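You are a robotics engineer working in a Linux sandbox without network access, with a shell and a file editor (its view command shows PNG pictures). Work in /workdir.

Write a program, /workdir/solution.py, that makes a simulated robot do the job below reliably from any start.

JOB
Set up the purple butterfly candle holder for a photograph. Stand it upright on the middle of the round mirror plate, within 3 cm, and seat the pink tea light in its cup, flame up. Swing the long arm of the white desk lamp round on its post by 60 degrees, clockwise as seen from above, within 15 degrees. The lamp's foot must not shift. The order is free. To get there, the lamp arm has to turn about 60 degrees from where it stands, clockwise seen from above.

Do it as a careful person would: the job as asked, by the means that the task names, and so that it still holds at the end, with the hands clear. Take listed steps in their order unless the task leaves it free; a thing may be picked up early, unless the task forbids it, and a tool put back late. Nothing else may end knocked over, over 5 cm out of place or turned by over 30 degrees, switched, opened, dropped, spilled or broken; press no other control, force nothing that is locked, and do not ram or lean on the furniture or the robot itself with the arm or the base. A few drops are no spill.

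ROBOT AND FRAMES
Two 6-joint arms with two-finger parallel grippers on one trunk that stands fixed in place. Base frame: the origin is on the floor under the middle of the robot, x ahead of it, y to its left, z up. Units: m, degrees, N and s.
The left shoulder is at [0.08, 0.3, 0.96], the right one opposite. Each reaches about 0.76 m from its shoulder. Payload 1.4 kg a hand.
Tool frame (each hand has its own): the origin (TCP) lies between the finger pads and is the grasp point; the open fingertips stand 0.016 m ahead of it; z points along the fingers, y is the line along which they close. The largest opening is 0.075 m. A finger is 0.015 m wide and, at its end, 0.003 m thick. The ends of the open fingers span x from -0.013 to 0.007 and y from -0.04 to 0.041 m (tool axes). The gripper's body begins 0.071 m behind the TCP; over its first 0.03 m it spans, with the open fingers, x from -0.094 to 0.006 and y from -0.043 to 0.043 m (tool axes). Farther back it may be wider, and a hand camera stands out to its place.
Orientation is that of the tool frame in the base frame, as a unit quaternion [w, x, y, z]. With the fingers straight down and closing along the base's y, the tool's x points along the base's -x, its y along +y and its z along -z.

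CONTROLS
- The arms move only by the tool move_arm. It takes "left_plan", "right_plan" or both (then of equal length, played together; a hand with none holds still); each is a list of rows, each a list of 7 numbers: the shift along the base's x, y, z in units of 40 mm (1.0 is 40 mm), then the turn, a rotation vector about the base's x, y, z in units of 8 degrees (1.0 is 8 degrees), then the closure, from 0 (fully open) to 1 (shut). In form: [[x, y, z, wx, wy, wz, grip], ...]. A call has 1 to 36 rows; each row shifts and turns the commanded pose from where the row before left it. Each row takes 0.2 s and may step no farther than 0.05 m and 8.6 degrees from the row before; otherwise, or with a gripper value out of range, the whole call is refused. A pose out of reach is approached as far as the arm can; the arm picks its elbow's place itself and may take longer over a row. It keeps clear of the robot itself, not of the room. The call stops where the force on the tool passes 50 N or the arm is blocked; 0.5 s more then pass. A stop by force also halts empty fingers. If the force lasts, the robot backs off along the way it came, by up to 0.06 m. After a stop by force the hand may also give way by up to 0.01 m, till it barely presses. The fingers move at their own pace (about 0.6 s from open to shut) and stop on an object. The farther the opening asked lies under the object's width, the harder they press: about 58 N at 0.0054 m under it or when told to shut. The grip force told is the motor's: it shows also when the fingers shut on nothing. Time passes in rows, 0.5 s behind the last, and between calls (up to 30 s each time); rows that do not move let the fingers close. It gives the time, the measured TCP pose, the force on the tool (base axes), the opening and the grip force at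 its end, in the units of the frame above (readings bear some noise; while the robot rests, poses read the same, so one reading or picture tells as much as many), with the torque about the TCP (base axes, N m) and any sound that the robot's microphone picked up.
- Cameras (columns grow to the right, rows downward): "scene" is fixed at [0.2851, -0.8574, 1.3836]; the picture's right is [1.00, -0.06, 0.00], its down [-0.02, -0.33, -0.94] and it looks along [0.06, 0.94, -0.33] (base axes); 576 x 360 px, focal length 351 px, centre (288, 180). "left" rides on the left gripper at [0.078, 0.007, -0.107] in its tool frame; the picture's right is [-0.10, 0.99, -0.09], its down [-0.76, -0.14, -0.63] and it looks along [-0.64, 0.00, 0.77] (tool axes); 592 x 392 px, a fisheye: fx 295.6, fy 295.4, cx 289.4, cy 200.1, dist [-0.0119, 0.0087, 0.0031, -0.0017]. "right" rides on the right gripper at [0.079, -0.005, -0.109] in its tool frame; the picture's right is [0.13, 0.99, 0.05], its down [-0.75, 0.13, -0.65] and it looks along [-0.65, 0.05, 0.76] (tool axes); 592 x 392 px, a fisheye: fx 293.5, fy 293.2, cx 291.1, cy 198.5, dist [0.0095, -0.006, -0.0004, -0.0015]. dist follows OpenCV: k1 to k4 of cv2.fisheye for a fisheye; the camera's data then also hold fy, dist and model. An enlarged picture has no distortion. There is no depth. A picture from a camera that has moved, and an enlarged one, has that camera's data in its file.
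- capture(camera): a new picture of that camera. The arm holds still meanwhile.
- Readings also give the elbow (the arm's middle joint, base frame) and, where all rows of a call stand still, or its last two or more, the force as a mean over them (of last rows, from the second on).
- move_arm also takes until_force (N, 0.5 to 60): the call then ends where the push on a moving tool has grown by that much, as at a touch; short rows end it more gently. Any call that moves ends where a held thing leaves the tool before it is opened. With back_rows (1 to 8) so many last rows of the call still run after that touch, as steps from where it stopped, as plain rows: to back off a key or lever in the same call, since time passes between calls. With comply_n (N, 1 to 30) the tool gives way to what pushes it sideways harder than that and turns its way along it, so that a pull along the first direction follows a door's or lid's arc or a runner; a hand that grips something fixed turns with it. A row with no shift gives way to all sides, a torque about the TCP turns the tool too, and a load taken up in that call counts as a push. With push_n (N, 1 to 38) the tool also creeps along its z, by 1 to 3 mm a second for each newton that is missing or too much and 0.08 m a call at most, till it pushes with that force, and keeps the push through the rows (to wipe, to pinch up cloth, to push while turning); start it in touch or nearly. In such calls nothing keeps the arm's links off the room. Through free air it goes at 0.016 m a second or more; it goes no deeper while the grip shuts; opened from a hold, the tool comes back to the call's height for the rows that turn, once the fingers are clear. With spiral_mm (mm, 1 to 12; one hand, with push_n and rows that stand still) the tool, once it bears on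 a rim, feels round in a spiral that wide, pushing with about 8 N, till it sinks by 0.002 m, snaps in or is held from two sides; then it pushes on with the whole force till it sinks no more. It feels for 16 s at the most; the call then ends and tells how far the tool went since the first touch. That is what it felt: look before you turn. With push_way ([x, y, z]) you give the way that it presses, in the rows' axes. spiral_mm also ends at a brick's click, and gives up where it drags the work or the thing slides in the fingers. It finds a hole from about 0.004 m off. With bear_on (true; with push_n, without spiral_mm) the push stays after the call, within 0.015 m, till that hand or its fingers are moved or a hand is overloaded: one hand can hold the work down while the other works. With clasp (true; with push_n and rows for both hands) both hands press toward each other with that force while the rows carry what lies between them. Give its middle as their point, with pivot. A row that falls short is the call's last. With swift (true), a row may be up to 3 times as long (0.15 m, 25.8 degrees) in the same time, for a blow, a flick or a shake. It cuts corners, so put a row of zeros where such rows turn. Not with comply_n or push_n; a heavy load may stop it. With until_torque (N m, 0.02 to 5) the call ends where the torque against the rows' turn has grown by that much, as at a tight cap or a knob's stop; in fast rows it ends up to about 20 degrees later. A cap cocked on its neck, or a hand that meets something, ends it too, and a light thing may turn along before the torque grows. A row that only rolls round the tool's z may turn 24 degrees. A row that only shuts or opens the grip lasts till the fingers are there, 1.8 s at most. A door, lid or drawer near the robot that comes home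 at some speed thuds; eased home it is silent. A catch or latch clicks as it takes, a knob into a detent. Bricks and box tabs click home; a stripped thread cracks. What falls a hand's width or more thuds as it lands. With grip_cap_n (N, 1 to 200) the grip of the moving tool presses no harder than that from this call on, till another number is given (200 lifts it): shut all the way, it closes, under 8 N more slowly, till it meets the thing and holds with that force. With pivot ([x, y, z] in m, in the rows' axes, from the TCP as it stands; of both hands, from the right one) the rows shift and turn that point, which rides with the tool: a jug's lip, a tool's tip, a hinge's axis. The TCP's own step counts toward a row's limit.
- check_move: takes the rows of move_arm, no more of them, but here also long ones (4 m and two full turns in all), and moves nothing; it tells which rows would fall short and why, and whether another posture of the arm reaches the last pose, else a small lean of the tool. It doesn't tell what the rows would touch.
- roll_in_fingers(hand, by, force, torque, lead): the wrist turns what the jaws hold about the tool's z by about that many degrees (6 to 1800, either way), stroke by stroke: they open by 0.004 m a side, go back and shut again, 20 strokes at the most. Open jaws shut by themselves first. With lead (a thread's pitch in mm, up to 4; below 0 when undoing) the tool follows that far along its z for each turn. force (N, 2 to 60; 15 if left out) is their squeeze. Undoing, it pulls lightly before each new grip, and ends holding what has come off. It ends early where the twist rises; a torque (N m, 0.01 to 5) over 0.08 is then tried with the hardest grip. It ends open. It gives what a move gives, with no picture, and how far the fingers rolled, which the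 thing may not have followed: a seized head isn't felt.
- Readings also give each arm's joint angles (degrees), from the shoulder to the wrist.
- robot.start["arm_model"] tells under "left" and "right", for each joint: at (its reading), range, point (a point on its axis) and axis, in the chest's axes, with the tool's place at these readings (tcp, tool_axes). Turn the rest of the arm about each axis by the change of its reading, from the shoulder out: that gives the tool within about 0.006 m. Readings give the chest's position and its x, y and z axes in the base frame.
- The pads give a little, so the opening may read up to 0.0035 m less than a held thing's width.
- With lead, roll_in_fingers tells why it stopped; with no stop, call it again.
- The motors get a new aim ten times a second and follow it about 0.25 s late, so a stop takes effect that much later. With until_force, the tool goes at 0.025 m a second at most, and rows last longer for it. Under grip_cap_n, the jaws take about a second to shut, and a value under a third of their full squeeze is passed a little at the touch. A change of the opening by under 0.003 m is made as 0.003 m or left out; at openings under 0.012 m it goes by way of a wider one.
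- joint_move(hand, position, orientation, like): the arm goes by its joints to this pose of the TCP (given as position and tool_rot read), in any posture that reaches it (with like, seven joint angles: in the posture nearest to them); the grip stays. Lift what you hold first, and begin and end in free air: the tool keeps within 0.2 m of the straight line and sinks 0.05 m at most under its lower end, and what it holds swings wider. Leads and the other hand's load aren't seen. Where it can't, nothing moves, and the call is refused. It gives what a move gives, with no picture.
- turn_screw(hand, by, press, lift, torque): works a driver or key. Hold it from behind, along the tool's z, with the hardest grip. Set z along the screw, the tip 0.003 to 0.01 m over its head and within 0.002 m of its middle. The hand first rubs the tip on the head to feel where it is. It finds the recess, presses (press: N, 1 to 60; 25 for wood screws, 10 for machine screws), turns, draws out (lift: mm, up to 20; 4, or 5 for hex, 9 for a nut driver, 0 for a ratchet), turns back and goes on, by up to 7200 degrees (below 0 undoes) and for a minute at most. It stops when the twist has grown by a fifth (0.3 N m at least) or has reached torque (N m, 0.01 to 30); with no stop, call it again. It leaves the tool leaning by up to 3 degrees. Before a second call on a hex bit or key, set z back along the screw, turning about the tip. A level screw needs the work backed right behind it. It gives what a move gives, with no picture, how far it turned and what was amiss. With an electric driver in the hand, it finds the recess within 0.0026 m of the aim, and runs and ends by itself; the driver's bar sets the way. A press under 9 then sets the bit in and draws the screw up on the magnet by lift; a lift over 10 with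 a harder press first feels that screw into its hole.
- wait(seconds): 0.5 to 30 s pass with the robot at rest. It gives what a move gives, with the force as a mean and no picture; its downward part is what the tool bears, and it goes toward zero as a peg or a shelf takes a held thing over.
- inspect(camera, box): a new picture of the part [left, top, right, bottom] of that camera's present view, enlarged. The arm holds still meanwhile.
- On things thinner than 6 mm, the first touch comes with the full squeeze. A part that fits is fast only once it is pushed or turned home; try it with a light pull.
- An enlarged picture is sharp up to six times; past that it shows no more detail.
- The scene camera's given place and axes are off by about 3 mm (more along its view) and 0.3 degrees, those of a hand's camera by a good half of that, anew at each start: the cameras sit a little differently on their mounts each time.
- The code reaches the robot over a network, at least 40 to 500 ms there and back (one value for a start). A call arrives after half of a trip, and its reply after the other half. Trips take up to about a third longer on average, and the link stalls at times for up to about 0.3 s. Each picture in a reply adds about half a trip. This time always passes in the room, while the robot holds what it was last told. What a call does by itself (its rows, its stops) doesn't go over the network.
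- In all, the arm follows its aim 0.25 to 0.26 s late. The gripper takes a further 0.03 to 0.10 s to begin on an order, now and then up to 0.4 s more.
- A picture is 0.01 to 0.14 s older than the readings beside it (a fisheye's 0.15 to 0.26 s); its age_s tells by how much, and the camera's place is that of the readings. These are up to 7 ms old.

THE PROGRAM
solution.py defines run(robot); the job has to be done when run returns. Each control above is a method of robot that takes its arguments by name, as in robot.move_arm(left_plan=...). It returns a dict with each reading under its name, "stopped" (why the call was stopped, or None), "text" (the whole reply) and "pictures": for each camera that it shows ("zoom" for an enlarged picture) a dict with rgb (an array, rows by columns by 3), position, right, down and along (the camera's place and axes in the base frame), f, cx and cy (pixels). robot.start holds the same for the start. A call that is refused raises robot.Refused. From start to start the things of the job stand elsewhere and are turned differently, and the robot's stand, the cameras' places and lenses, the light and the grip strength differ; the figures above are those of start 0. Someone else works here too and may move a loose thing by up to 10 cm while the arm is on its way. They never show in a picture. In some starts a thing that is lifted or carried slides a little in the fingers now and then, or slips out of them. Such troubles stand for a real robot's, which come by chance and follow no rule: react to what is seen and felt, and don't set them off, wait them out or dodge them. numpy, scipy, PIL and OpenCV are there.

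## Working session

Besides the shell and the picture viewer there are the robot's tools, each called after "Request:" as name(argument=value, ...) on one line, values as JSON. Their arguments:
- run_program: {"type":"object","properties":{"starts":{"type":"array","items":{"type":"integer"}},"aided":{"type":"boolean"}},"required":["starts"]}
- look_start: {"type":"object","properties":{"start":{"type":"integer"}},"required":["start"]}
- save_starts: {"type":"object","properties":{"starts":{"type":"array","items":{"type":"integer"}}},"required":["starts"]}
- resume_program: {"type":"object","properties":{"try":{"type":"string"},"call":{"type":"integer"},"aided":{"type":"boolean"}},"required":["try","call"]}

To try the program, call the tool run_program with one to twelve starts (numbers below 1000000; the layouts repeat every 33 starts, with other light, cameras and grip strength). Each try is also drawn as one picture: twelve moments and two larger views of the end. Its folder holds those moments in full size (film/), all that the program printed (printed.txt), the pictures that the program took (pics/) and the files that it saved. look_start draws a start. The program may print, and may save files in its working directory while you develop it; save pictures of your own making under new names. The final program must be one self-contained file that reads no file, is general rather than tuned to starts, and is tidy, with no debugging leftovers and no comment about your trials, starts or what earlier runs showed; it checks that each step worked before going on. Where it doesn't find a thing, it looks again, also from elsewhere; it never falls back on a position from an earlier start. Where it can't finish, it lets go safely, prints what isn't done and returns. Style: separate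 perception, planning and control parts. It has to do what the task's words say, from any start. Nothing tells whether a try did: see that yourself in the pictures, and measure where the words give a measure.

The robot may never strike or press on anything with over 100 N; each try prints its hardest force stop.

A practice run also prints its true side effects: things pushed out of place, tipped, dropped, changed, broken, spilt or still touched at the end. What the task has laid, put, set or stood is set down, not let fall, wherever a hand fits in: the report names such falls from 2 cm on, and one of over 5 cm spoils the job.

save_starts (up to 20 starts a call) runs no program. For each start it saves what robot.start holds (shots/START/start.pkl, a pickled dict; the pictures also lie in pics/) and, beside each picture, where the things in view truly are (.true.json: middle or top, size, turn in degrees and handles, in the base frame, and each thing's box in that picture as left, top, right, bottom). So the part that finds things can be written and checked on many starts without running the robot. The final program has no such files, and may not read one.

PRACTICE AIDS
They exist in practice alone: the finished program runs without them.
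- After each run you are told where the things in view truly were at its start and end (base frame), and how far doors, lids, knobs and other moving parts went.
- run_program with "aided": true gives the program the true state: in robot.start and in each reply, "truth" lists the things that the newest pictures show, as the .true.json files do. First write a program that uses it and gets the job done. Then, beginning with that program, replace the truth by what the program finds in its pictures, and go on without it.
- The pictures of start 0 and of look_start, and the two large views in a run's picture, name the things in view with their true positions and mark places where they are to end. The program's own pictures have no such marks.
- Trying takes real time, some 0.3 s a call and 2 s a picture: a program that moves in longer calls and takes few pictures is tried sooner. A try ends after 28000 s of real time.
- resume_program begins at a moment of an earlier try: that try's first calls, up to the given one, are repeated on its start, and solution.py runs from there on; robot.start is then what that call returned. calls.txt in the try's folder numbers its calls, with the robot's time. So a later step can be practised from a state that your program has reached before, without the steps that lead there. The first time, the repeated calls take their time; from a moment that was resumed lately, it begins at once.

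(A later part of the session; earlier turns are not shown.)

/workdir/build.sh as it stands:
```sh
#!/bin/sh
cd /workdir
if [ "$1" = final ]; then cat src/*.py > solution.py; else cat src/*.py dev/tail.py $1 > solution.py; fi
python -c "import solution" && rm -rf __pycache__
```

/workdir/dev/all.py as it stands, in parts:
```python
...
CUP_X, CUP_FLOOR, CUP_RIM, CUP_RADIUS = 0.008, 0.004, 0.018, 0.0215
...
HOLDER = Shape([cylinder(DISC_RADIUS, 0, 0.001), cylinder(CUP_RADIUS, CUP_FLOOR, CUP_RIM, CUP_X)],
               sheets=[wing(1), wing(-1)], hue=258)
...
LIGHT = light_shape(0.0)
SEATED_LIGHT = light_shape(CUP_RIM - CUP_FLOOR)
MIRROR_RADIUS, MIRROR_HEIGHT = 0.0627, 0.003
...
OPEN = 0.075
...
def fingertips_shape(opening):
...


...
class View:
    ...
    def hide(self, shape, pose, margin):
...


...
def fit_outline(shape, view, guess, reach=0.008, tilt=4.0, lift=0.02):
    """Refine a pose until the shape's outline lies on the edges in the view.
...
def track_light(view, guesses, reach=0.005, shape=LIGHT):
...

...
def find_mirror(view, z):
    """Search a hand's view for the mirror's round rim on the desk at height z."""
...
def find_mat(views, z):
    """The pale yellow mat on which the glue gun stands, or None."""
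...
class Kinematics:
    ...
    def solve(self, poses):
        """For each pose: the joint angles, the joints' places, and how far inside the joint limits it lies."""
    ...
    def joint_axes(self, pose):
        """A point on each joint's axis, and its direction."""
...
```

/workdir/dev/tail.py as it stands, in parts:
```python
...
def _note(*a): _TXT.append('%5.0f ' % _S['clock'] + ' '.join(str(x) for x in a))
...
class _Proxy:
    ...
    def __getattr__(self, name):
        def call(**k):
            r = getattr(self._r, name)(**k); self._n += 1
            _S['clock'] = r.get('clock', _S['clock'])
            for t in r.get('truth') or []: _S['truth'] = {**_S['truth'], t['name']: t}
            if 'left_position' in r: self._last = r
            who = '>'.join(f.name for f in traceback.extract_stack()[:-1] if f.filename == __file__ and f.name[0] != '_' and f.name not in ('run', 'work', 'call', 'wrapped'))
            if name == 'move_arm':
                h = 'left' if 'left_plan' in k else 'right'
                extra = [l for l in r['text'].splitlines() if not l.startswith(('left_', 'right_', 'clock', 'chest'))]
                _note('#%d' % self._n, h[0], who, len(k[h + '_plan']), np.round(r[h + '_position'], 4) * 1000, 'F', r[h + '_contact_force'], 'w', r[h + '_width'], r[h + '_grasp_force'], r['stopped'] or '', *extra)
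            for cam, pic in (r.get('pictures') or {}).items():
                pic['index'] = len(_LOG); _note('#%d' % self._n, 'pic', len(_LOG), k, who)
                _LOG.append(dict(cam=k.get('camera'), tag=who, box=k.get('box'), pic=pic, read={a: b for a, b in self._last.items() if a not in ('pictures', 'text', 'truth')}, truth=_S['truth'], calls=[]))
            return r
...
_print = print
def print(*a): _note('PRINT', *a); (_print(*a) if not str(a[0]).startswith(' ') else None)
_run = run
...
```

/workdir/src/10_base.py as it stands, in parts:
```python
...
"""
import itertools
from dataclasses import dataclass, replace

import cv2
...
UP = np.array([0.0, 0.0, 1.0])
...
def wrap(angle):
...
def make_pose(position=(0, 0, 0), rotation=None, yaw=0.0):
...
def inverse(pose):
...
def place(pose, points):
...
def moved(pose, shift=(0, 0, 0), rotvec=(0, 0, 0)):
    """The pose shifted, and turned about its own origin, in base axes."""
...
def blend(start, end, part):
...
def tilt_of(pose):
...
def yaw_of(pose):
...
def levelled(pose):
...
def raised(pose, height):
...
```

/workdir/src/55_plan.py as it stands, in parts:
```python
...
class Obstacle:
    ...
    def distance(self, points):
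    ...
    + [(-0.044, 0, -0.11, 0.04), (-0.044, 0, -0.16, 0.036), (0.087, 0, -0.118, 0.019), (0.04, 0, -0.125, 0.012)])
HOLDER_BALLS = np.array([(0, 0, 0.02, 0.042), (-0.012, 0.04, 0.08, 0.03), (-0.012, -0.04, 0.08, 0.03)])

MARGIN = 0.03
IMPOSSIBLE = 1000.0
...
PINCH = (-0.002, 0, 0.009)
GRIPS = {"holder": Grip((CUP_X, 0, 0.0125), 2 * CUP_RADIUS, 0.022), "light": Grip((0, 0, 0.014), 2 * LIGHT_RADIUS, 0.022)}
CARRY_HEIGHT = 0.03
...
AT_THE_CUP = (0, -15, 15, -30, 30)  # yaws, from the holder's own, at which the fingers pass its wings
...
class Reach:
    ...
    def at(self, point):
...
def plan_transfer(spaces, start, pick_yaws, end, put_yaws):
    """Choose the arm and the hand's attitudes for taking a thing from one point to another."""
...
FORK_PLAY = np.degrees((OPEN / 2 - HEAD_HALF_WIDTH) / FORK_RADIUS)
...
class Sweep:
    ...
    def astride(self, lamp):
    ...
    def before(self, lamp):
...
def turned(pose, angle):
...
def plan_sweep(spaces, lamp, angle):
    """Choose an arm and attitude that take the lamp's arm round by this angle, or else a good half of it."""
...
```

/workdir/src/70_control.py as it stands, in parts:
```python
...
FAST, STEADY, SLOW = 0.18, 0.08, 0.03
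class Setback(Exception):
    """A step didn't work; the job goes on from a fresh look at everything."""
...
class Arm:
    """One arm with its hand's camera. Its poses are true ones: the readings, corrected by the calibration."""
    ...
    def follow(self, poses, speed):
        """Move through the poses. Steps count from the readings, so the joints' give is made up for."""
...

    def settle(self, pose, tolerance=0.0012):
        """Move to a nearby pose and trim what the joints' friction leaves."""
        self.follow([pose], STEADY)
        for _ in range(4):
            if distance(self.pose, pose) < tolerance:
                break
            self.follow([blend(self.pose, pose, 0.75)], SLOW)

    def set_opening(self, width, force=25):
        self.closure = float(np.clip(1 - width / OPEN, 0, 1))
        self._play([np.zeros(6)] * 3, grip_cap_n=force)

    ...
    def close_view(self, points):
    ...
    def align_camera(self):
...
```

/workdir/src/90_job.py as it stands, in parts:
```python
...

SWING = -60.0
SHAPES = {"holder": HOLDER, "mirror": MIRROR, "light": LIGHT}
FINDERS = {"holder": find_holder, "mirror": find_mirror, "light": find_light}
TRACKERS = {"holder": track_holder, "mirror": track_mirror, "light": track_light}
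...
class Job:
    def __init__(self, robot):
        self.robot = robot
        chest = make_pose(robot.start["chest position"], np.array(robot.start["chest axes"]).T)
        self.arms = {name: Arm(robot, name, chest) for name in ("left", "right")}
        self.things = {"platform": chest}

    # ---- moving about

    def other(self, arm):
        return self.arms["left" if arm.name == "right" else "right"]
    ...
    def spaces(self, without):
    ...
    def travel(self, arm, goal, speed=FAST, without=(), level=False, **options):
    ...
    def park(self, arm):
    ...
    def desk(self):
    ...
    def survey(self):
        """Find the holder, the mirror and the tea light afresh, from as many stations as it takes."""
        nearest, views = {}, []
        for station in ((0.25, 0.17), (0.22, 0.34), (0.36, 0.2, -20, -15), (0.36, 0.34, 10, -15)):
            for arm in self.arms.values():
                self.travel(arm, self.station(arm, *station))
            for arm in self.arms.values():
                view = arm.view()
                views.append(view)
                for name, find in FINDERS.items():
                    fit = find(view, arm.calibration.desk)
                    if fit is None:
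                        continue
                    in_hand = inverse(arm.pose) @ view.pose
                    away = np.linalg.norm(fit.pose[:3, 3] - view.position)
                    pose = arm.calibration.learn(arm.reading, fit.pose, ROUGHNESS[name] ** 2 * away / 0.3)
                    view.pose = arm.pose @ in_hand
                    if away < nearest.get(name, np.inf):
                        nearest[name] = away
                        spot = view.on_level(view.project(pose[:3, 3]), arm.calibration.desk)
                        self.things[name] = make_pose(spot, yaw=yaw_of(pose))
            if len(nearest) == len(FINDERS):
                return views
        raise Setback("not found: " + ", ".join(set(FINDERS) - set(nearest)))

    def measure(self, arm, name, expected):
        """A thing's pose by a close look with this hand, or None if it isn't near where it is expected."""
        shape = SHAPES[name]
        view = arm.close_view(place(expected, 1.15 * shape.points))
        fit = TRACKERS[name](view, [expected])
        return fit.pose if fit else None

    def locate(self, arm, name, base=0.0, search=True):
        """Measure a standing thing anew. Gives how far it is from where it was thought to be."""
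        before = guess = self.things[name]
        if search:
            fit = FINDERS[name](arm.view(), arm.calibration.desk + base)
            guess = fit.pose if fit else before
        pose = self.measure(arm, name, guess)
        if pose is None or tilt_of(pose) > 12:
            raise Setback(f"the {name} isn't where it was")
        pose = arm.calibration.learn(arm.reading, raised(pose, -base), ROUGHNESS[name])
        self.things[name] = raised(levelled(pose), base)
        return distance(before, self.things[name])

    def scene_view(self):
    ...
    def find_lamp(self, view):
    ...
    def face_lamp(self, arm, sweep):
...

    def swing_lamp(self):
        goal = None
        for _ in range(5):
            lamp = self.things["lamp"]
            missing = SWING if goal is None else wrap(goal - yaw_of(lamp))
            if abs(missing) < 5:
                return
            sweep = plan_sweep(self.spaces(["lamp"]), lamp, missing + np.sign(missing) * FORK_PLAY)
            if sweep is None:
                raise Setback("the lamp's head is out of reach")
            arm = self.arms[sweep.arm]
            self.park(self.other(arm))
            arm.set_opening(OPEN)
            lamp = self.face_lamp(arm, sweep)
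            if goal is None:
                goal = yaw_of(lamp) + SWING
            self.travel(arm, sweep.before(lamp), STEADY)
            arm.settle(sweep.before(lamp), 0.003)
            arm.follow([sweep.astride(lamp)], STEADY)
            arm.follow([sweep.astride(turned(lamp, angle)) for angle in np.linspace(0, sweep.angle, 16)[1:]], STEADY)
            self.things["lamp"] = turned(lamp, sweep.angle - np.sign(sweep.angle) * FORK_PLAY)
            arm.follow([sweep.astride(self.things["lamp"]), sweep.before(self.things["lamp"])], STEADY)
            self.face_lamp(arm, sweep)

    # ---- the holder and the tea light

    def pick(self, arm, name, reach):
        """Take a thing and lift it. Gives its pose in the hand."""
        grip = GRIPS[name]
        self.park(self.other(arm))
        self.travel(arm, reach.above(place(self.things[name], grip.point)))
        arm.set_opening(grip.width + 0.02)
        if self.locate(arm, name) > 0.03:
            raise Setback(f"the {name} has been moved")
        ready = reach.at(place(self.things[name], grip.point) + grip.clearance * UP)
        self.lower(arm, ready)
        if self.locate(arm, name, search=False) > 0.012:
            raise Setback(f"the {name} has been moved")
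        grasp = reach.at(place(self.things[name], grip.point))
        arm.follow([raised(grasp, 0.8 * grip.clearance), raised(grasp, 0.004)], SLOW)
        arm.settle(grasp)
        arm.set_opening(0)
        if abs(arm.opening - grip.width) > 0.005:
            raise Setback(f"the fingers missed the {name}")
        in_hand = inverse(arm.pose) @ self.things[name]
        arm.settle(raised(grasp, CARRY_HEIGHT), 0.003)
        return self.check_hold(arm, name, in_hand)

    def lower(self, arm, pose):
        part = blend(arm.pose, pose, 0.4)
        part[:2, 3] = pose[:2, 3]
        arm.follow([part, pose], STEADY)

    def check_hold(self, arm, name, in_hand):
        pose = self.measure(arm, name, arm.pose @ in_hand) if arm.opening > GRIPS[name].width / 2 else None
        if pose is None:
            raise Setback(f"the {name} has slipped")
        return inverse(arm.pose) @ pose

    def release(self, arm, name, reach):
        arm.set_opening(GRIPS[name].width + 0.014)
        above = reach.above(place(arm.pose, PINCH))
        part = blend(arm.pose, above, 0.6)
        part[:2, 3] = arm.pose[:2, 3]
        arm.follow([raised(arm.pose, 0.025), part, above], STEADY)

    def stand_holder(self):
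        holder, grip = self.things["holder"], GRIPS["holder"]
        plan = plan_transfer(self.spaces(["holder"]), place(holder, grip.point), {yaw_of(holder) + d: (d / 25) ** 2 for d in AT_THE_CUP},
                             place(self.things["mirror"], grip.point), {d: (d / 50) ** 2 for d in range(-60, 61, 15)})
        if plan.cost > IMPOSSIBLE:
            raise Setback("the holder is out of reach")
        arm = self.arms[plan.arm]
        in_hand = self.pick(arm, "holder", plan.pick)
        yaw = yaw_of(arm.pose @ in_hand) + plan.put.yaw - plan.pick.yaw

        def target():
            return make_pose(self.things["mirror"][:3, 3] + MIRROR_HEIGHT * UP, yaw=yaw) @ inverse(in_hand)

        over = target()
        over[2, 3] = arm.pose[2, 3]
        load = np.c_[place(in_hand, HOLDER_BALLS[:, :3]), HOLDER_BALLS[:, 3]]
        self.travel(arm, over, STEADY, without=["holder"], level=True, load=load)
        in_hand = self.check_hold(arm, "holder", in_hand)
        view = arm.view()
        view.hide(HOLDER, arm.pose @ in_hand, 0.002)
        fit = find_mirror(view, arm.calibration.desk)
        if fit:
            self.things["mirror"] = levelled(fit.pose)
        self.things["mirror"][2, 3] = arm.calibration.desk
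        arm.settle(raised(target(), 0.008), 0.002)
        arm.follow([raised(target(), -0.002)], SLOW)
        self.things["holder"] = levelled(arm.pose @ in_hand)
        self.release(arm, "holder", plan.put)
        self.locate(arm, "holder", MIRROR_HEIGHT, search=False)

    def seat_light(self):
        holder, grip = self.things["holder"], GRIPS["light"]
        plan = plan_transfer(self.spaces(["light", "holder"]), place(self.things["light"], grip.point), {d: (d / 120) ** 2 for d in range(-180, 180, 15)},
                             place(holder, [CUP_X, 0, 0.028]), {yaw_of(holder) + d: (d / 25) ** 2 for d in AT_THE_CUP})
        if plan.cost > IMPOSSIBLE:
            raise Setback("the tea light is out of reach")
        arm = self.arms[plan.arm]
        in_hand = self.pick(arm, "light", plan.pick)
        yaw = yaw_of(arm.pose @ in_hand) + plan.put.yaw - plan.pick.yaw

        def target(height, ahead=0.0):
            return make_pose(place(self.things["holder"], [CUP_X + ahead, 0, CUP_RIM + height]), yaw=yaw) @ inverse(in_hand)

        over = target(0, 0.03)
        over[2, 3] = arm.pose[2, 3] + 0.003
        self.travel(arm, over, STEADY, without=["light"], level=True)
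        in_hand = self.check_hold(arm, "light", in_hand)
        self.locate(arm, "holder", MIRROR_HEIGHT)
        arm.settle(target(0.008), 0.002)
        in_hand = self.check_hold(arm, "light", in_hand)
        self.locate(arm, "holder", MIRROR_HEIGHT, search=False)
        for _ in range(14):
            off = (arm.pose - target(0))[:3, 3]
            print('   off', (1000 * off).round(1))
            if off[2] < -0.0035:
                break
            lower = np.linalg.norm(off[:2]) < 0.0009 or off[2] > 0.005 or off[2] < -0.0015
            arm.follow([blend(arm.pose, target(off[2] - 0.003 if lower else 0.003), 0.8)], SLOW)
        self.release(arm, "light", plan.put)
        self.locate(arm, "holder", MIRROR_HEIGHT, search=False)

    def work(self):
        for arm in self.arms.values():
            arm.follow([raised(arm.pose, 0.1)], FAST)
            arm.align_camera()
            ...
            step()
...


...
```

```bash
cd /workdir
python - <<'EOF'
import re
p='/workdir/src/70_control.py'; s=open(p).read()
old=s[s.index('    def settle('):s.index('    def set_opening')]
new='''    def nudge(self, shift):
        """Shift the tool by some millimetres. The shoulder, which sticks the most, takes no part."""
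        pivots, axes = (part[[0, 2, 3]] for part in self.kinematics.joint_axes(self.reading))
        angles = np.linalg.solve(np.cross(axes, self.reading[:3, 3] - pivots).T, shift)
        self.follow([moved(self.pose, shift, np.degrees(angles @ axes))], SLOW)

    def trim(self, pose, tolerance):
        """Take out what the joints' friction has left of the way to a pose."""
        for _ in range(5):
            if distance(self.pose, pose) < tolerance:
                break
            self.nudge((pose - self.pose)[:3, 3])

    def settle(self, pose, tolerance):
        self.follow([pose], STEADY)
        self.trim(pose, tolerance)

'''
s=s.replace(old,new); open(p,'w').write(s)

p='/workdir/src/90_job.py'; s=open(p).read()
i=s.index('    # ---- the holder and the tea light')
s=s[:i]+'''    # ---- the holder and the tea light

    def hover(self, arm, name, reach):
        self.park(self.other(arm))
        self.travel(arm, reach.above(place(self.things[name], GRIPS[name].point)))

    @contextmanager
    def holding(self, arm, name, reach):
        """Take a thing and lift it; afterwards let go and rise. After a setback it is first put back."""
        grip = GRIPS[name]
        arm.set_opening(grip.width + 0.02)
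        if self.locate(arm, name) > 0.03:
            raise Setback(f"the {name} has been moved")
        grasp = None
        try:
            ready = reach.at(place(self.things[name], grip.point) + grip.clearance * UP)
            halfway = blend(arm.pose, ready, 0.4)
            halfway[:2, 3] = ready[:2, 3]
            arm.follow([halfway, ready], STEADY)
            if self.locate(arm, name, search=False) > 0.012:
                raise Setback(f"the {name} has been moved")
            grasp = reach.at(place(self.things[name], grip.point))
            arm.follow([raised(grasp, 0.8 * grip.clearance), raised(grasp, 0.004)], SLOW)
            arm.trim(grasp, 0.0015)
            arm.set_opening(0)
            if abs(arm.opening - grip.width) > 0.005:
                raise Setback(f"the fingers missed the {name}")
            self.in_hand = inverse(arm.pose) @ self.things[name]
            arm.settle(raised(grasp, CARRY_HEIGHT), 0.004)
            self.check_hold(arm, name)
            yield
        except Setback:
            if arm.closure == 1 and arm.opening > 0.003:
                self.carry(arm, name, grasp)
                arm.settle(grasp, 0.004)
            raise
        finally:
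            arm.set_opening(grip.width + 0.014)
            above = replace(reach, yaw=yaw_of(arm.pose) + 180).above(place(arm.pose, PINCH))
            halfway = blend(arm.pose, above, 0.6)
            halfway[:2, 3] = arm.pose[:2, 3]
            arm.follow([raised(arm.pose, 0.025), halfway, above], STEADY)

    def check_hold(self, arm, name):
        """Measure anew how the thing lies in the hand."""
        pose = self.measure(arm, name, arm.pose @ self.in_hand) if arm.opening > GRIPS[name].width / 2 else None
        if pose is None:
            raise Setback(f"the {name} has slipped")
        self.in_hand = inverse(arm.pose) @ pose

    def carry(self, arm, name, goal):
        """Take the held thing to above a pose of the hand, low over the desk."""
        lift = arm.calibration.desk + CARRY_HEIGHT - (arm.pose @ self.in_hand)[2, 3]
        if lift > 0.005:
            arm.settle(raised(arm.pose, lift), 0.004)
        load = np.c_[place(self.in_hand, LOADS[name][:, :3]), LOADS[name][:, 3]]
        self.travel(arm, raised(goal, arm.pose[2, 3] - goal[2, 3]), STEADY, without=[name], level=True, load=load)

    def review(self, arm):
        """From above the cup, see whether the holder stands on the mirror's middle and the tea light is seated."""
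        self.done -= {"holder", "light"}
        self.locate(arm, "holder")
        holder = self.things["holder"]
        view = arm.view()
        view.hide(HOLDER, holder, 0.002)
        fit = find_mirror(view, arm.calibration.desk)
        if fit is None:
            raise Setback("the mirror isn't where it was")
        self.things["mirror"] = levelled(fit.pose)
        if distance(holder, self.things["mirror"]) < 0.018:
            self.done.add("holder")
        seat = holder @ make_pose([CUP_X, 0, CUP_FLOOR])
        fit = track_light(arm.close_view(place(seat, 1.3 * LIGHT.points)), [seat], shape=SEATED_LIGHT)
        if fit:
            print('   seat', (1000 * (fit.pose - seat)[:3, 3]).round(1), tilt_of(fit.pose))
        if fit and tilt_of(fit.pose) < 8 and distance(fit.pose, seat) < 0.006:
            self.done.add("light")

    def stand_holder(self):
        holder, mirror, grip = self.need("holder"), self.need("mirror"), GRIPS["holder"]
        plan = plan_transfer(self.spaces(["holder"]), place(holder, grip.point), {yaw_of(holder) + d: (d / 25) ** 2 for d in AT_THE_CUP},
                             place(mirror, grip.point), {d: (d / 50) ** 2 for d in range(-60, 61, 15)})
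        if plan.cost > IMPOSSIBLE:
            raise Setback("the holder is out of reach")
        arm = self.arms[plan.arm]
        self.hover(arm, "holder", plan.pick)
        with self.holding(arm, "holder", plan.pick):
            goal = make_pose([*mirror[:2, 3], arm.calibration.desk + MIRROR_HEIGHT],
                             yaw=yaw_of(self.things["holder"]) + plan.put.yaw - plan.pick.yaw)
            self.carry(arm, "holder", goal @ inverse(self.in_hand))
            self.check_hold(arm, "holder")
            arm.follow([raised(goal, 0.006) @ inverse(self.in_hand)], STEADY)
            arm.trim(goal @ inverse(self.in_hand), 0.002)
            self.things["holder"] = levelled(arm.pose @ self.in_hand)
        self.review(arm)

    def insert(self, arm):
        """Lower the held tea light into the cup, keeping it over the middle by sight."""
        for _ in range(24):
            self.check_hold(arm, "light")
            light = arm.pose @ self.in_hand
            view = arm.close_view(place(self.things["holder"], 1.15 * HOLDER.solids[0]))
            view.hide(LIGHT, light, 0.001)
            fit = fit_outline(HOLDER, view, self.things["holder"], 0.004, tilt=0.5)
            self.things["holder"] = levelled(fit.pose)
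            off = light[:3, 3] - place(fit.pose, [CUP_X, 0, CUP_RIM])
            free = place(inverse(self.in_hand), fingertips_shape(arm.opening).points)[:, 2].min()
            aside = np.linalg.norm(off[:2])
            print('   off', (1000 * off).round(1), 'free %.1f sup %.2f len %.2f' % (1000 * free, fit.support, fit.length))
            if -off[2] > np.clip(free - 0.0015, 0.004, 0.006):
                return
            drop = np.clip(off[2] - 0.002, 0.003 if aside < 0.001 or off[2] < -0.003 else 0, 0.006)
            arm.nudge([-off[0], -off[1], -drop])
        raise Setback("the tea light doesn't go into the cup")

    def seat_light(self):
        holder, light, grip = self.need("holder"), self.need("light"), GRIPS["light"]
        plan = plan_transfer(self.spaces(["light", "holder"]), place(light, grip.point), {d: (d / 120) ** 2 for d in range(-180, 180, 15)},
                             place(holder, [CUP_X, 0, 0.028]), {yaw_of(holder) + d: (d / 25) ** 2 for d in AT_THE_CUP})
        if plan.cost > IMPOSSIBLE:
            raise Setback("the tea light is out of reach")
        arm = self.arms[plan.arm]
        self.hover(arm, "light", plan.pick)
        with self.holding(arm, "light", plan.pick):
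            def over_cup(height, ahead=0.0):
                point = place(self.things["holder"], [CUP_X + ahead, 0, CUP_RIM + height])
                return make_pose(point, yaw=plan.put.yaw - yaw_of(inverse(self.in_hand)) + 180) @ inverse(self.in_hand)

            self.carry(arm, "light", over_cup(0, 0.035))
            self.check_hold(arm, "light")
            if self.locate(arm, "holder") > 0.03:
                raise Setback("the holder has been moved")
            arm.follow([over_cup(0.02, 0.02), over_cup(0.018)], STEADY)
            self.locate(arm, "holder", search=False)
            self.insert(arm)
            del self.things["light"]
        self.review(arm)

    def work(self):
        for arm in self.arms.values():
            arm.follow([raised(arm.pose, 0.1)], FAST)
            arm.align_camera()
        steps = {"lamp": self.swing_lamp, "holder": self.stand_holder, "light": self.seat_light}
        tries, informed = dict.fromkeys(steps, 0), False
        while pending := [part for part in steps if part not in self.done and tries[part] < ATTEMPTS]:
            tries[pending[0]] += 1
            try:
                if not informed:
                    self.survey()
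                steps[pending[0]]()
                informed = pending[0] in self.done
            except Setback as setback:
                print(f"Setback: {setback}.")
                informed = False
        for arm in self.arms.values():
            self.park(arm)
        print("Not done:", set(steps) - self.done)


def run(robot):
    Job(robot).work()
'''
s=s.replace('''        self.things = {"platform": chest}
''','''        self.things = {"platform": chest}
        self.done = set()
        self.in_hand = None
        self.lamp_goal = None
''')
s=s.replace('SWING = -60.0\n','SWING = -60.0\nATTEMPTS = 3\n')
s=s.replace('''            if len(nearest) == len(FINDERS):
                return views
        raise Setback("not found: " + ", ".join(set(FINDERS) - set(nearest)))
''','''            if len(nearest) == len(FINDERS):
                break
        for name in set(FINDERS) - set(nearest):
            self.things.pop(name, None)
        scene = self.scene_view()
        mat = find_mat(views + [scene], self.desk)
        if mat is not None:
            self.things["mat"] = mat
        self.find_lamp(scene)

    def need(self, name):
        if name not in self.things:
            raise Setback(f"the {name} isn't found")
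        return self.things[name]
''')
s=s.replace('def locate(self, arm, name, base=0.0, search=True):','def locate(self, arm, name, search=True):')
s=s.replace('''        before = guess = self.things[name]
''','''        before = guess = self.things[name]
        base = MIRROR_HEIGHT * ("mirror" in self.things and distance(before, self.things["mirror"]) < MIRROR_RADIUS)
''')
old=s[s.index('    def swing_lamp'):s.index('    # ---- the holder and')]
s=s.replace(old,'''    def swing_lamp(self):
        for _ in range(5):
            lamp = self.need("lamp")
            missing = SWING if self.lamp_goal is None else wrap(self.lamp_goal - yaw_of(lamp))
            if abs(missing) < 6:
                self.done.add("lamp")
                return
            sweep = plan_sweep(self.spaces(["lamp"]), lamp, missing + np.sign(missing) * FORK_PLAY)
            if sweep is None:
                raise Setback("the lamp's head is out of reach")
            arm = self.arms[sweep.arm]
            self.park(self.other(arm))
            arm.set_opening(OPEN)
            lamp = self.face_lamp(arm, sweep)
            if self.lamp_goal is None:
                self.lamp_goal = yaw_of(lamp) + SWING
            self.travel(arm, sweep.before(lamp), STEADY)
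            arm.settle(sweep.before(lamp), 0.004)
            arm.follow([sweep.astride(lamp)], STEADY)
            arm.follow([sweep.astride(turned(lamp, angle)) for angle in np.linspace(0, sweep.angle, 16)[1:]], STEADY)
            self.things["lamp"] = turned(lamp, sweep.angle - np.sign(sweep.angle) * FORK_PLAY)
            arm.follow([sweep.astride(self.things["lamp"]), sweep.before(self.things["lamp"])], STEADY)
            self.face_lamp(arm, sweep)

''')
open(p,'w').write(s)
p='/workdir/src/55_plan.py'; s=open(p).read()
s=s.replace('''HOLDER_BALLS = np.array([(0, 0, 0.02, 0.042), (-0.012, 0.04, 0.08, 0.03), (-0.012, -0.04, 0.08, 0.03)])
''','''# Balls that cover a carried thing, in its own frame.
LOADS = {"holder": np.array([(0, 0, 0.02, 0.042), (-0.012, 0.04, 0.08, 0.03), (-0.012, -0.04, 0.08, 0.03)]),
         "light": np.array([(0, 0, 0.018, 0.02)])}
''')
open(p,'w').write(s)
p='/workdir/src/10_base.py'; s=open(p).read()
s=s.replace('import itertools\n','import itertools\nfrom contextlib import contextmanager\n')
open(p,'w').write(s)
p='/workdir/dev/tail.py'; s=open(p).read()
s=s.replace("('left_', 'right_', 'clock', 'chest')","('left_', 'right_', 'clock', 'chest', 'left joints', 'right joints')")
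s=s.replace("def print(*a): _note('PRINT', *a);","""def _truth():
    T = _S['truth']
    if 'pink battery tea light' not in T or 'plain holder cup' not in T: return ''
    l = T['pink battery tea light']; return 'TRUE %s tilt %s' % ((1000 * (np.array(l['centre']) - T['plain holder cup']['top']) - [0, 0, 18.6 + 14]).round(1), l.get('tilt'))
def print(*a): _note('PRINT', *a, _truth());""")
open(p,'w').write(s)
EOF
./build.sh
```

```text
(no output)
```

Request:
run_program(starts=[0,1,4,6], aided=true)

```text
start 0: the program ran to its end; ended at 267 s after 165 calls; force stops 0; side effects: none; picture: runs/014_start0/film.png
truly, at the start (base frame, m): plain butterfly candle holder middle [0.249, -0.064, 0.812], turned -92.0 degrees; mirror candle plate top [0.293, 0.089, 0.761], turned -100.0 degrees; pink battery tea light middle [0.235, 0.336, 0.777], turned -122.0 degrees; plain holder cup top [0.257, -0.064, 0.762], turned -84.0 degrees; lamp arm middle [0.7, 0.011, 1.17], turned to 50.0 degrees (shut -60.0, open 60.0); hot glue stick middle [0.537, 0.25, 0.871], turned 3.0 degrees; glue gun switch middle [0.557, 0.251, 0.891], slid to 0.0 (shut 0.0, open 0.007); hot glue stick middle [0.436, 0.419, 0.762], turned 90.0 degrees; cordless glue gun middle [0.595, 0.253, 0.824], turned 3.0 degrees; glue gun trigger middle [0.577, 0.252, 0.836], slid to -0.0 (shut 0.0, open 0.008); hot glue stick middle [0.445, 0.477, 0.762], turned 111.0 degrees; silicone glue mat middle [0.59, 0.289, 0.759], turned -94.0 degrees; glue stick tray middle [0.457, 0.094, 0.767], turned -59.0 degrees; hot glue stick middle [0.469, 0.096, 0.764], turned -59.0 degrees; hot glue stick middle [0.457, 0.092, 0.764], turned -59.0 degrees; hot glue stick middle [0.445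, 0.087, 0.764], turned -59.0 degrees
truly, at the end (base frame, m): plain butterfly candle holder middle [0.292, 0.099, 0.815], turned -97.0 degrees; mirror candle plate top [0.293, 0.089, 0.761], turned -100.0 degrees; pink battery tea light middle [0.243, 0.336, 0.777], turned -125.0 degrees; plain holder cup top [0.299, 0.098, 0.765], turned -89.0 degrees; lamp arm middle [0.698, 0.234, 1.17], turned to -0.4 degrees (shut -60.0, open 60.0); hot glue stick middle [0.436, 0.419, 0.762], turned 90.0 degrees; hot glue stick middle [0.537, 0.25, 0.871], turned 3.0 degrees; hot glue stick middle [0.445, 0.477, 0.762], turned 111.0 degrees; mirror candle plate middle [0.293, 0.089, 0.76], turned -100.0 degrees; glue gun switch middle [0.557, 0.251, 0.891], slid to 0.0 (shut 0.0, open 0.007); glue gun trigger middle [0.577, 0.252, 0.836], slid to -0.0 (shut 0.0, open 0.008); cordless glue gun middle [0.595, 0.253, 0.824], turned 3.0 degrees; hot glue stick middle [0.445, 0.087, 0.764], turned -59.0 degrees; glue stick tray middle [0.457, 0.094, 0.767], turned -59.0 degrees; hot glue stick middle [0.457, 0.092, 0.764], turned -59.0 degrees; hot glue stick middle [0.469, 0.096, 0.764], turned -59.0 degrees
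truly, parts that move: lamp arm turns from -60 (shut) to 60 (open) degrees: 50 at the start, -0.4 to 50 on the way, -0.4 at the end; glue gun switch slides from 0 (shut) to 7 (open) mm: 0 at the start, 0 to 0 on the way, 0 at the end; glue gun trigger slides from 0 (shut) to 8 (open) mm: -0 at the start, -0 to -0 on the way, -0 at the end
Setback: the light has slipped.
Setback: the light has slipped.
Setback: the light has slipped.
Not done: {'light'}

start 1: the program ran to its end; ended at 234 s after 154 calls; force stops 0; side effects: glue gun was pushed out of place; picture: runs/014_start1/film.png
truly, at the start (base frame, m): plain butterfly candle holder middle [0.374, -0.095, 0.818], turned -76.0 degrees; mirror candle plate top [0.334, 0.031, 0.767], turned -31.0 degrees; pink battery tea light middle [0.372, 0.256, 0.783], turned 102.0 degrees; plain holder cup top [0.382, -0.093, 0.768], turned -68.0 degrees; lamp arm middle [0.69, -0.082, 1.176], turned to 50.0 degrees (shut -60.0, open 60.0); hot glue stick middle [0.431, 0.352, 0.769], turned 118.0 degrees; hot glue stick middle [0.468, 0.165, 0.877], turned 5.0 degrees; glue gun switch middle [0.488, 0.166, 0.897], slid to 0.0 (shut 0.0, open 0.007); glue gun trigger middle [0.508, 0.168, 0.842], slid to -0.0 (shut 0.0, open 0.008); cordless glue gun middle [0.526, 0.169, 0.83], turned 5.0 degrees; hot glue stick middle [0.503, 0.405, 0.768], turned 120.0 degrees; silicone glue mat middle [0.52, 0.205, 0.765], turned -93.0 degrees; glue gun charger cord middle [0.638, -0.158, 0.773]; mirror candle plate middle [0.334, 0.031, 0.766], turned -31.0 degrees; hot glue stick middle [0.445, -0.02, 0.77], turned -73.0 degrees; hot glue stick middle [0.457, -0.019, 0.77], turned -73.0 degrees
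truly, at the end (base frame, m): plain butterfly candle holder middle [0.269, -0.069, 0.818], turned 124.0 degrees; mirror candle plate top [0.334, 0.031, 0.767], turned -31.0 degrees; pink battery tea light middle [0.355, 0.33, 0.783], turned 86.0 degrees; plain holder cup top [0.263, -0.074, 0.768], turned 132.0 degrees; lamp arm middle [0.67, 0.156, 1.176], turned to -13.5 degrees (shut -60.0, open 60.0); hot glue stick middle [0.431, 0.352, 0.769], turned 119.0 degrees; glue gun switch middle [0.484, 0.101, 0.897], slid to 0.0 (shut 0.0, open 0.007); hot glue stick middle [0.503, 0.405, 0.768], turned 120.0 degrees; hot glue stick middle [0.473, 0.084, 0.877], turned 58.0 degrees; glue gun trigger middle [0.494, 0.118, 0.842], slid to -0.0 (shut 0.0, open 0.008); cordless glue gun middle [0.504, 0.133, 0.83], turned 58.0 degrees; silicone glue mat middle [0.52, 0.205, 0.765], turned -93.0 degrees; mirror candle plate middle [0.334, 0.031, 0.766], turned -31.0 degrees; hot glue stick middle [0.445, -0.02, 0.77], turned -73.0 degrees; jewelled butterfly candle holder middle [0.545, 0.556, 0.783], turned 151.0 degrees
truly, parts that move: lamp arm turns from -60 (shut) to 60 (open) degrees: 50 at the start, -14.2 to 50 on the way, -13.5 at the end; glue gun switch slides from 0 (shut) to 7 (open) mm: 0 at the start, 0 to 0 on the way, 0 at the end; glue gun trigger slides from 0 (shut) to 8 (open) mm: -0 at the start, -0 to -0 on the way, -0 at the end
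Setback: the holder has been moved.
Setback: the light isn't where it was.
Setback: the left arm finds no free way.
Not done: {'light'}

start 4: the program ran to its end; ended at 224 s after 151 calls; force stops 0; side effects: none; picture: runs/014_start4/film.png
truly, at the start (base frame, m): plain butterfly candle holder middle [0.416, -0.138, 0.822], turned -79.0 degrees; mirror candle plate top [0.371, 0.011, 0.771], turned 128.0 degrees; pink battery tea light middle [0.482, 0.201, 0.787], turned 173.0 degrees; plain holder cup top [0.424, -0.137, 0.772], turned -71.0 degrees; lamp arm middle [0.725, -0.159, 1.18], turned to 50.0 degrees (shut -60.0, open 60.0); hot glue stick middle [0.525, 0.284, 0.772], turned 113.0 degrees; hot glue stick middle [0.602, 0.293, 0.773], turned 122.0 degrees; hot glue stick middle [0.592, 0.123, 0.881], turned -8.0 degrees; glue gun switch middle [0.612, 0.121, 0.901], slid to 0.0 (shut 0.0, open 0.007); hot glue stick middle [0.513, -0.06, 0.774], turned -99.0 degrees; hot glue stick middle [0.525, -0.064, 0.774], turned -99.0 degrees; glue stick tray middle [0.527, -0.062, 0.778], turned -99.0 degrees; hot glue stick middle [0.538, -0.068, 0.774], turned -99.0 degrees; glue gun charger cord middle [0.663, -0.225, 0.777]; cordless glue gun middle [0.649, 0.116, 0.834], turned -8.0 degrees; glue gun trigger middle [0.631, 0.118, 0.846], slid to -0.0 (shut 0.0, open 0.008)
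truly, at the end (base frame, m): plain butterfly candle holder middle [0.369, 0.005, 0.825], turned -105.0 degrees; mirror candle plate top [0.371, 0.011, 0.771], turned 128.0 degrees; pink battery tea light middle [0.481, 0.263, 0.787], turned 170.0 degrees; plain holder cup top [0.377, 0.003, 0.775], turned -97.0 degrees; lamp arm middle [0.738, 0.07, 1.18], turned to -3.5 degrees (shut -60.0, open 60.0); hot glue stick middle [0.525, 0.284, 0.772], turned 113.0 degrees; mirror candle plate middle [0.371, 0.011, 0.77], turned 128.0 degrees; hot glue stick middle [0.592, 0.123, 0.881], turned -8.0 degrees; hot glue stick middle [0.602, 0.293, 0.773], turned 122.0 degrees; hot glue stick middle [0.513, -0.06, 0.774], turned -99.0 degrees
truly, parts that move: lamp arm turns from -60 (shut) to 60 (open) degrees: 50 at the start, -3.5 to 50 on the way, -3.5 at the end; glue gun switch slides from 0 (shut) to 7 (open) mm: 0 at the start, 0 to 0 on the way, 0 at the end; glue gun trigger slides from 0 (shut) to 8 (open) mm: -0 at the start, -0 to -0 on the way, -0 at the end; spray paint button slides from 0 (shut) to 2 (open) mm: -0 at the start, -0 to -0 on the way, -0 at the end
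Setback: the light isn't where it was.
Setback: the light has slipped.
Setback: the left arm stopped: out of reach.
Not done: {'light'}

start 6: the program ran to its end; ended at 264 s after 173 calls; force stops 0; side effects: none; picture: runs/014_start6/film.png
truly, at the start (base frame, m): plain butterfly candle holder middle [0.305, -0.256, 0.806], turned -87.0 degrees; mirror candle plate top [0.339, 0.021, 0.755], turned -26.0 degrees; pink battery tea light middle [0.381, 0.256, 0.771], turned -144.0 degrees; plain holder cup top [0.313, -0.256, 0.756], turned -79.0 degrees; lamp arm middle [0.72, -0.059, 1.164], turned to 50.0 degrees (shut -60.0, open 60.0); hot glue stick middle [0.456, 0.385, 0.756], turned 126.0 degrees; hot glue stick middle [0.549, 0.361, 0.757], turned 172.0 degrees; glue gun trigger middle [0.591, 0.187, 0.83], slid to -0.0 (shut 0.0, open 0.008); cordless glue gun middle [0.608, 0.194, 0.818], turned 23.0 degrees; silicone glue mat middle [0.59, 0.226, 0.753], turned -74.0 degrees; hot glue stick middle [0.464, -0.045, 0.758], turned -89.0 degrees; hot glue stick middle [0.476, -0.047, 0.758], turned -89.0 degrees; hot glue stick middle [0.489, -0.049, 0.758], turned -89.0 degrees; glue stick tray middle [0.477, -0.045, 0.762], turned -89.0 degrees; mirror candle plate middle [0.339, 0.021, 0.754], turned -26.0 degrees; jewelled butterfly candle holder middle [0.531, 0.569, 0.771], turned 152.0 degrees
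truly, at the end (base frame, m): plain butterfly candle holder middle [0.344, 0.027, 0.809], turned -96.0 degrees; mirror candle plate top [0.339, 0.021, 0.755], turned -26.0 degrees; pink battery tea light middle [0.374, 0.255, 0.771], turned -146.0 degrees; plain holder cup top [0.352, 0.026, 0.759], turned -88.0 degrees; lamp arm middle [0.705, 0.158, 1.164], turned to 3.4 degrees (shut -60.0, open 60.0); hot glue stick middle [0.456, 0.385, 0.756], turned 126.0 degrees; hot glue stick middle [0.555, 0.171, 0.865], turned 23.0 degrees; glue gun switch middle [0.573, 0.179, 0.885], slid to 0.0 (shut 0.0, open 0.007); hot glue stick middle [0.549, 0.361, 0.757], turned 172.0 degrees; mirror candle plate middle [0.339, 0.021, 0.754], turned -26.0 degrees; glue gun trigger middle [0.591, 0.187, 0.83], slid to -0.0 (shut 0.0, open 0.008); cordless glue gun middle [0.608, 0.194, 0.818], turned 23.0 degrees; hot glue stick middle [0.464, -0.045, 0.758], turned -89.0 degrees; hot glue stick middle [0.476, -0.047, 0.758], turned -89.0 degrees; glue stick tray middle [0.477, -0.045, 0.762], turned -89.0 degrees; hot glue stick middle [0.489, -0.049, 0.758], turned -89.0 degrees
truly, parts that move: lamp arm turns from -60 (shut) to 60 (open) degrees: 50 at the start, 3.4 to 50 on the way, 3.4 at the end; glue gun trigger slides from 0 (shut) to 8 (open) mm: -0 at the start, -0 to -0 on the way, -0 at the end; glue gun switch slides from 0 (shut) to 7 (open) mm: 0 at the start, 0 to 0 on the way, 0 at the end
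Setback: the light has slipped.
Setback: the light has slipped.
Setback: the light has slipped.
Not done: {'light'}
```

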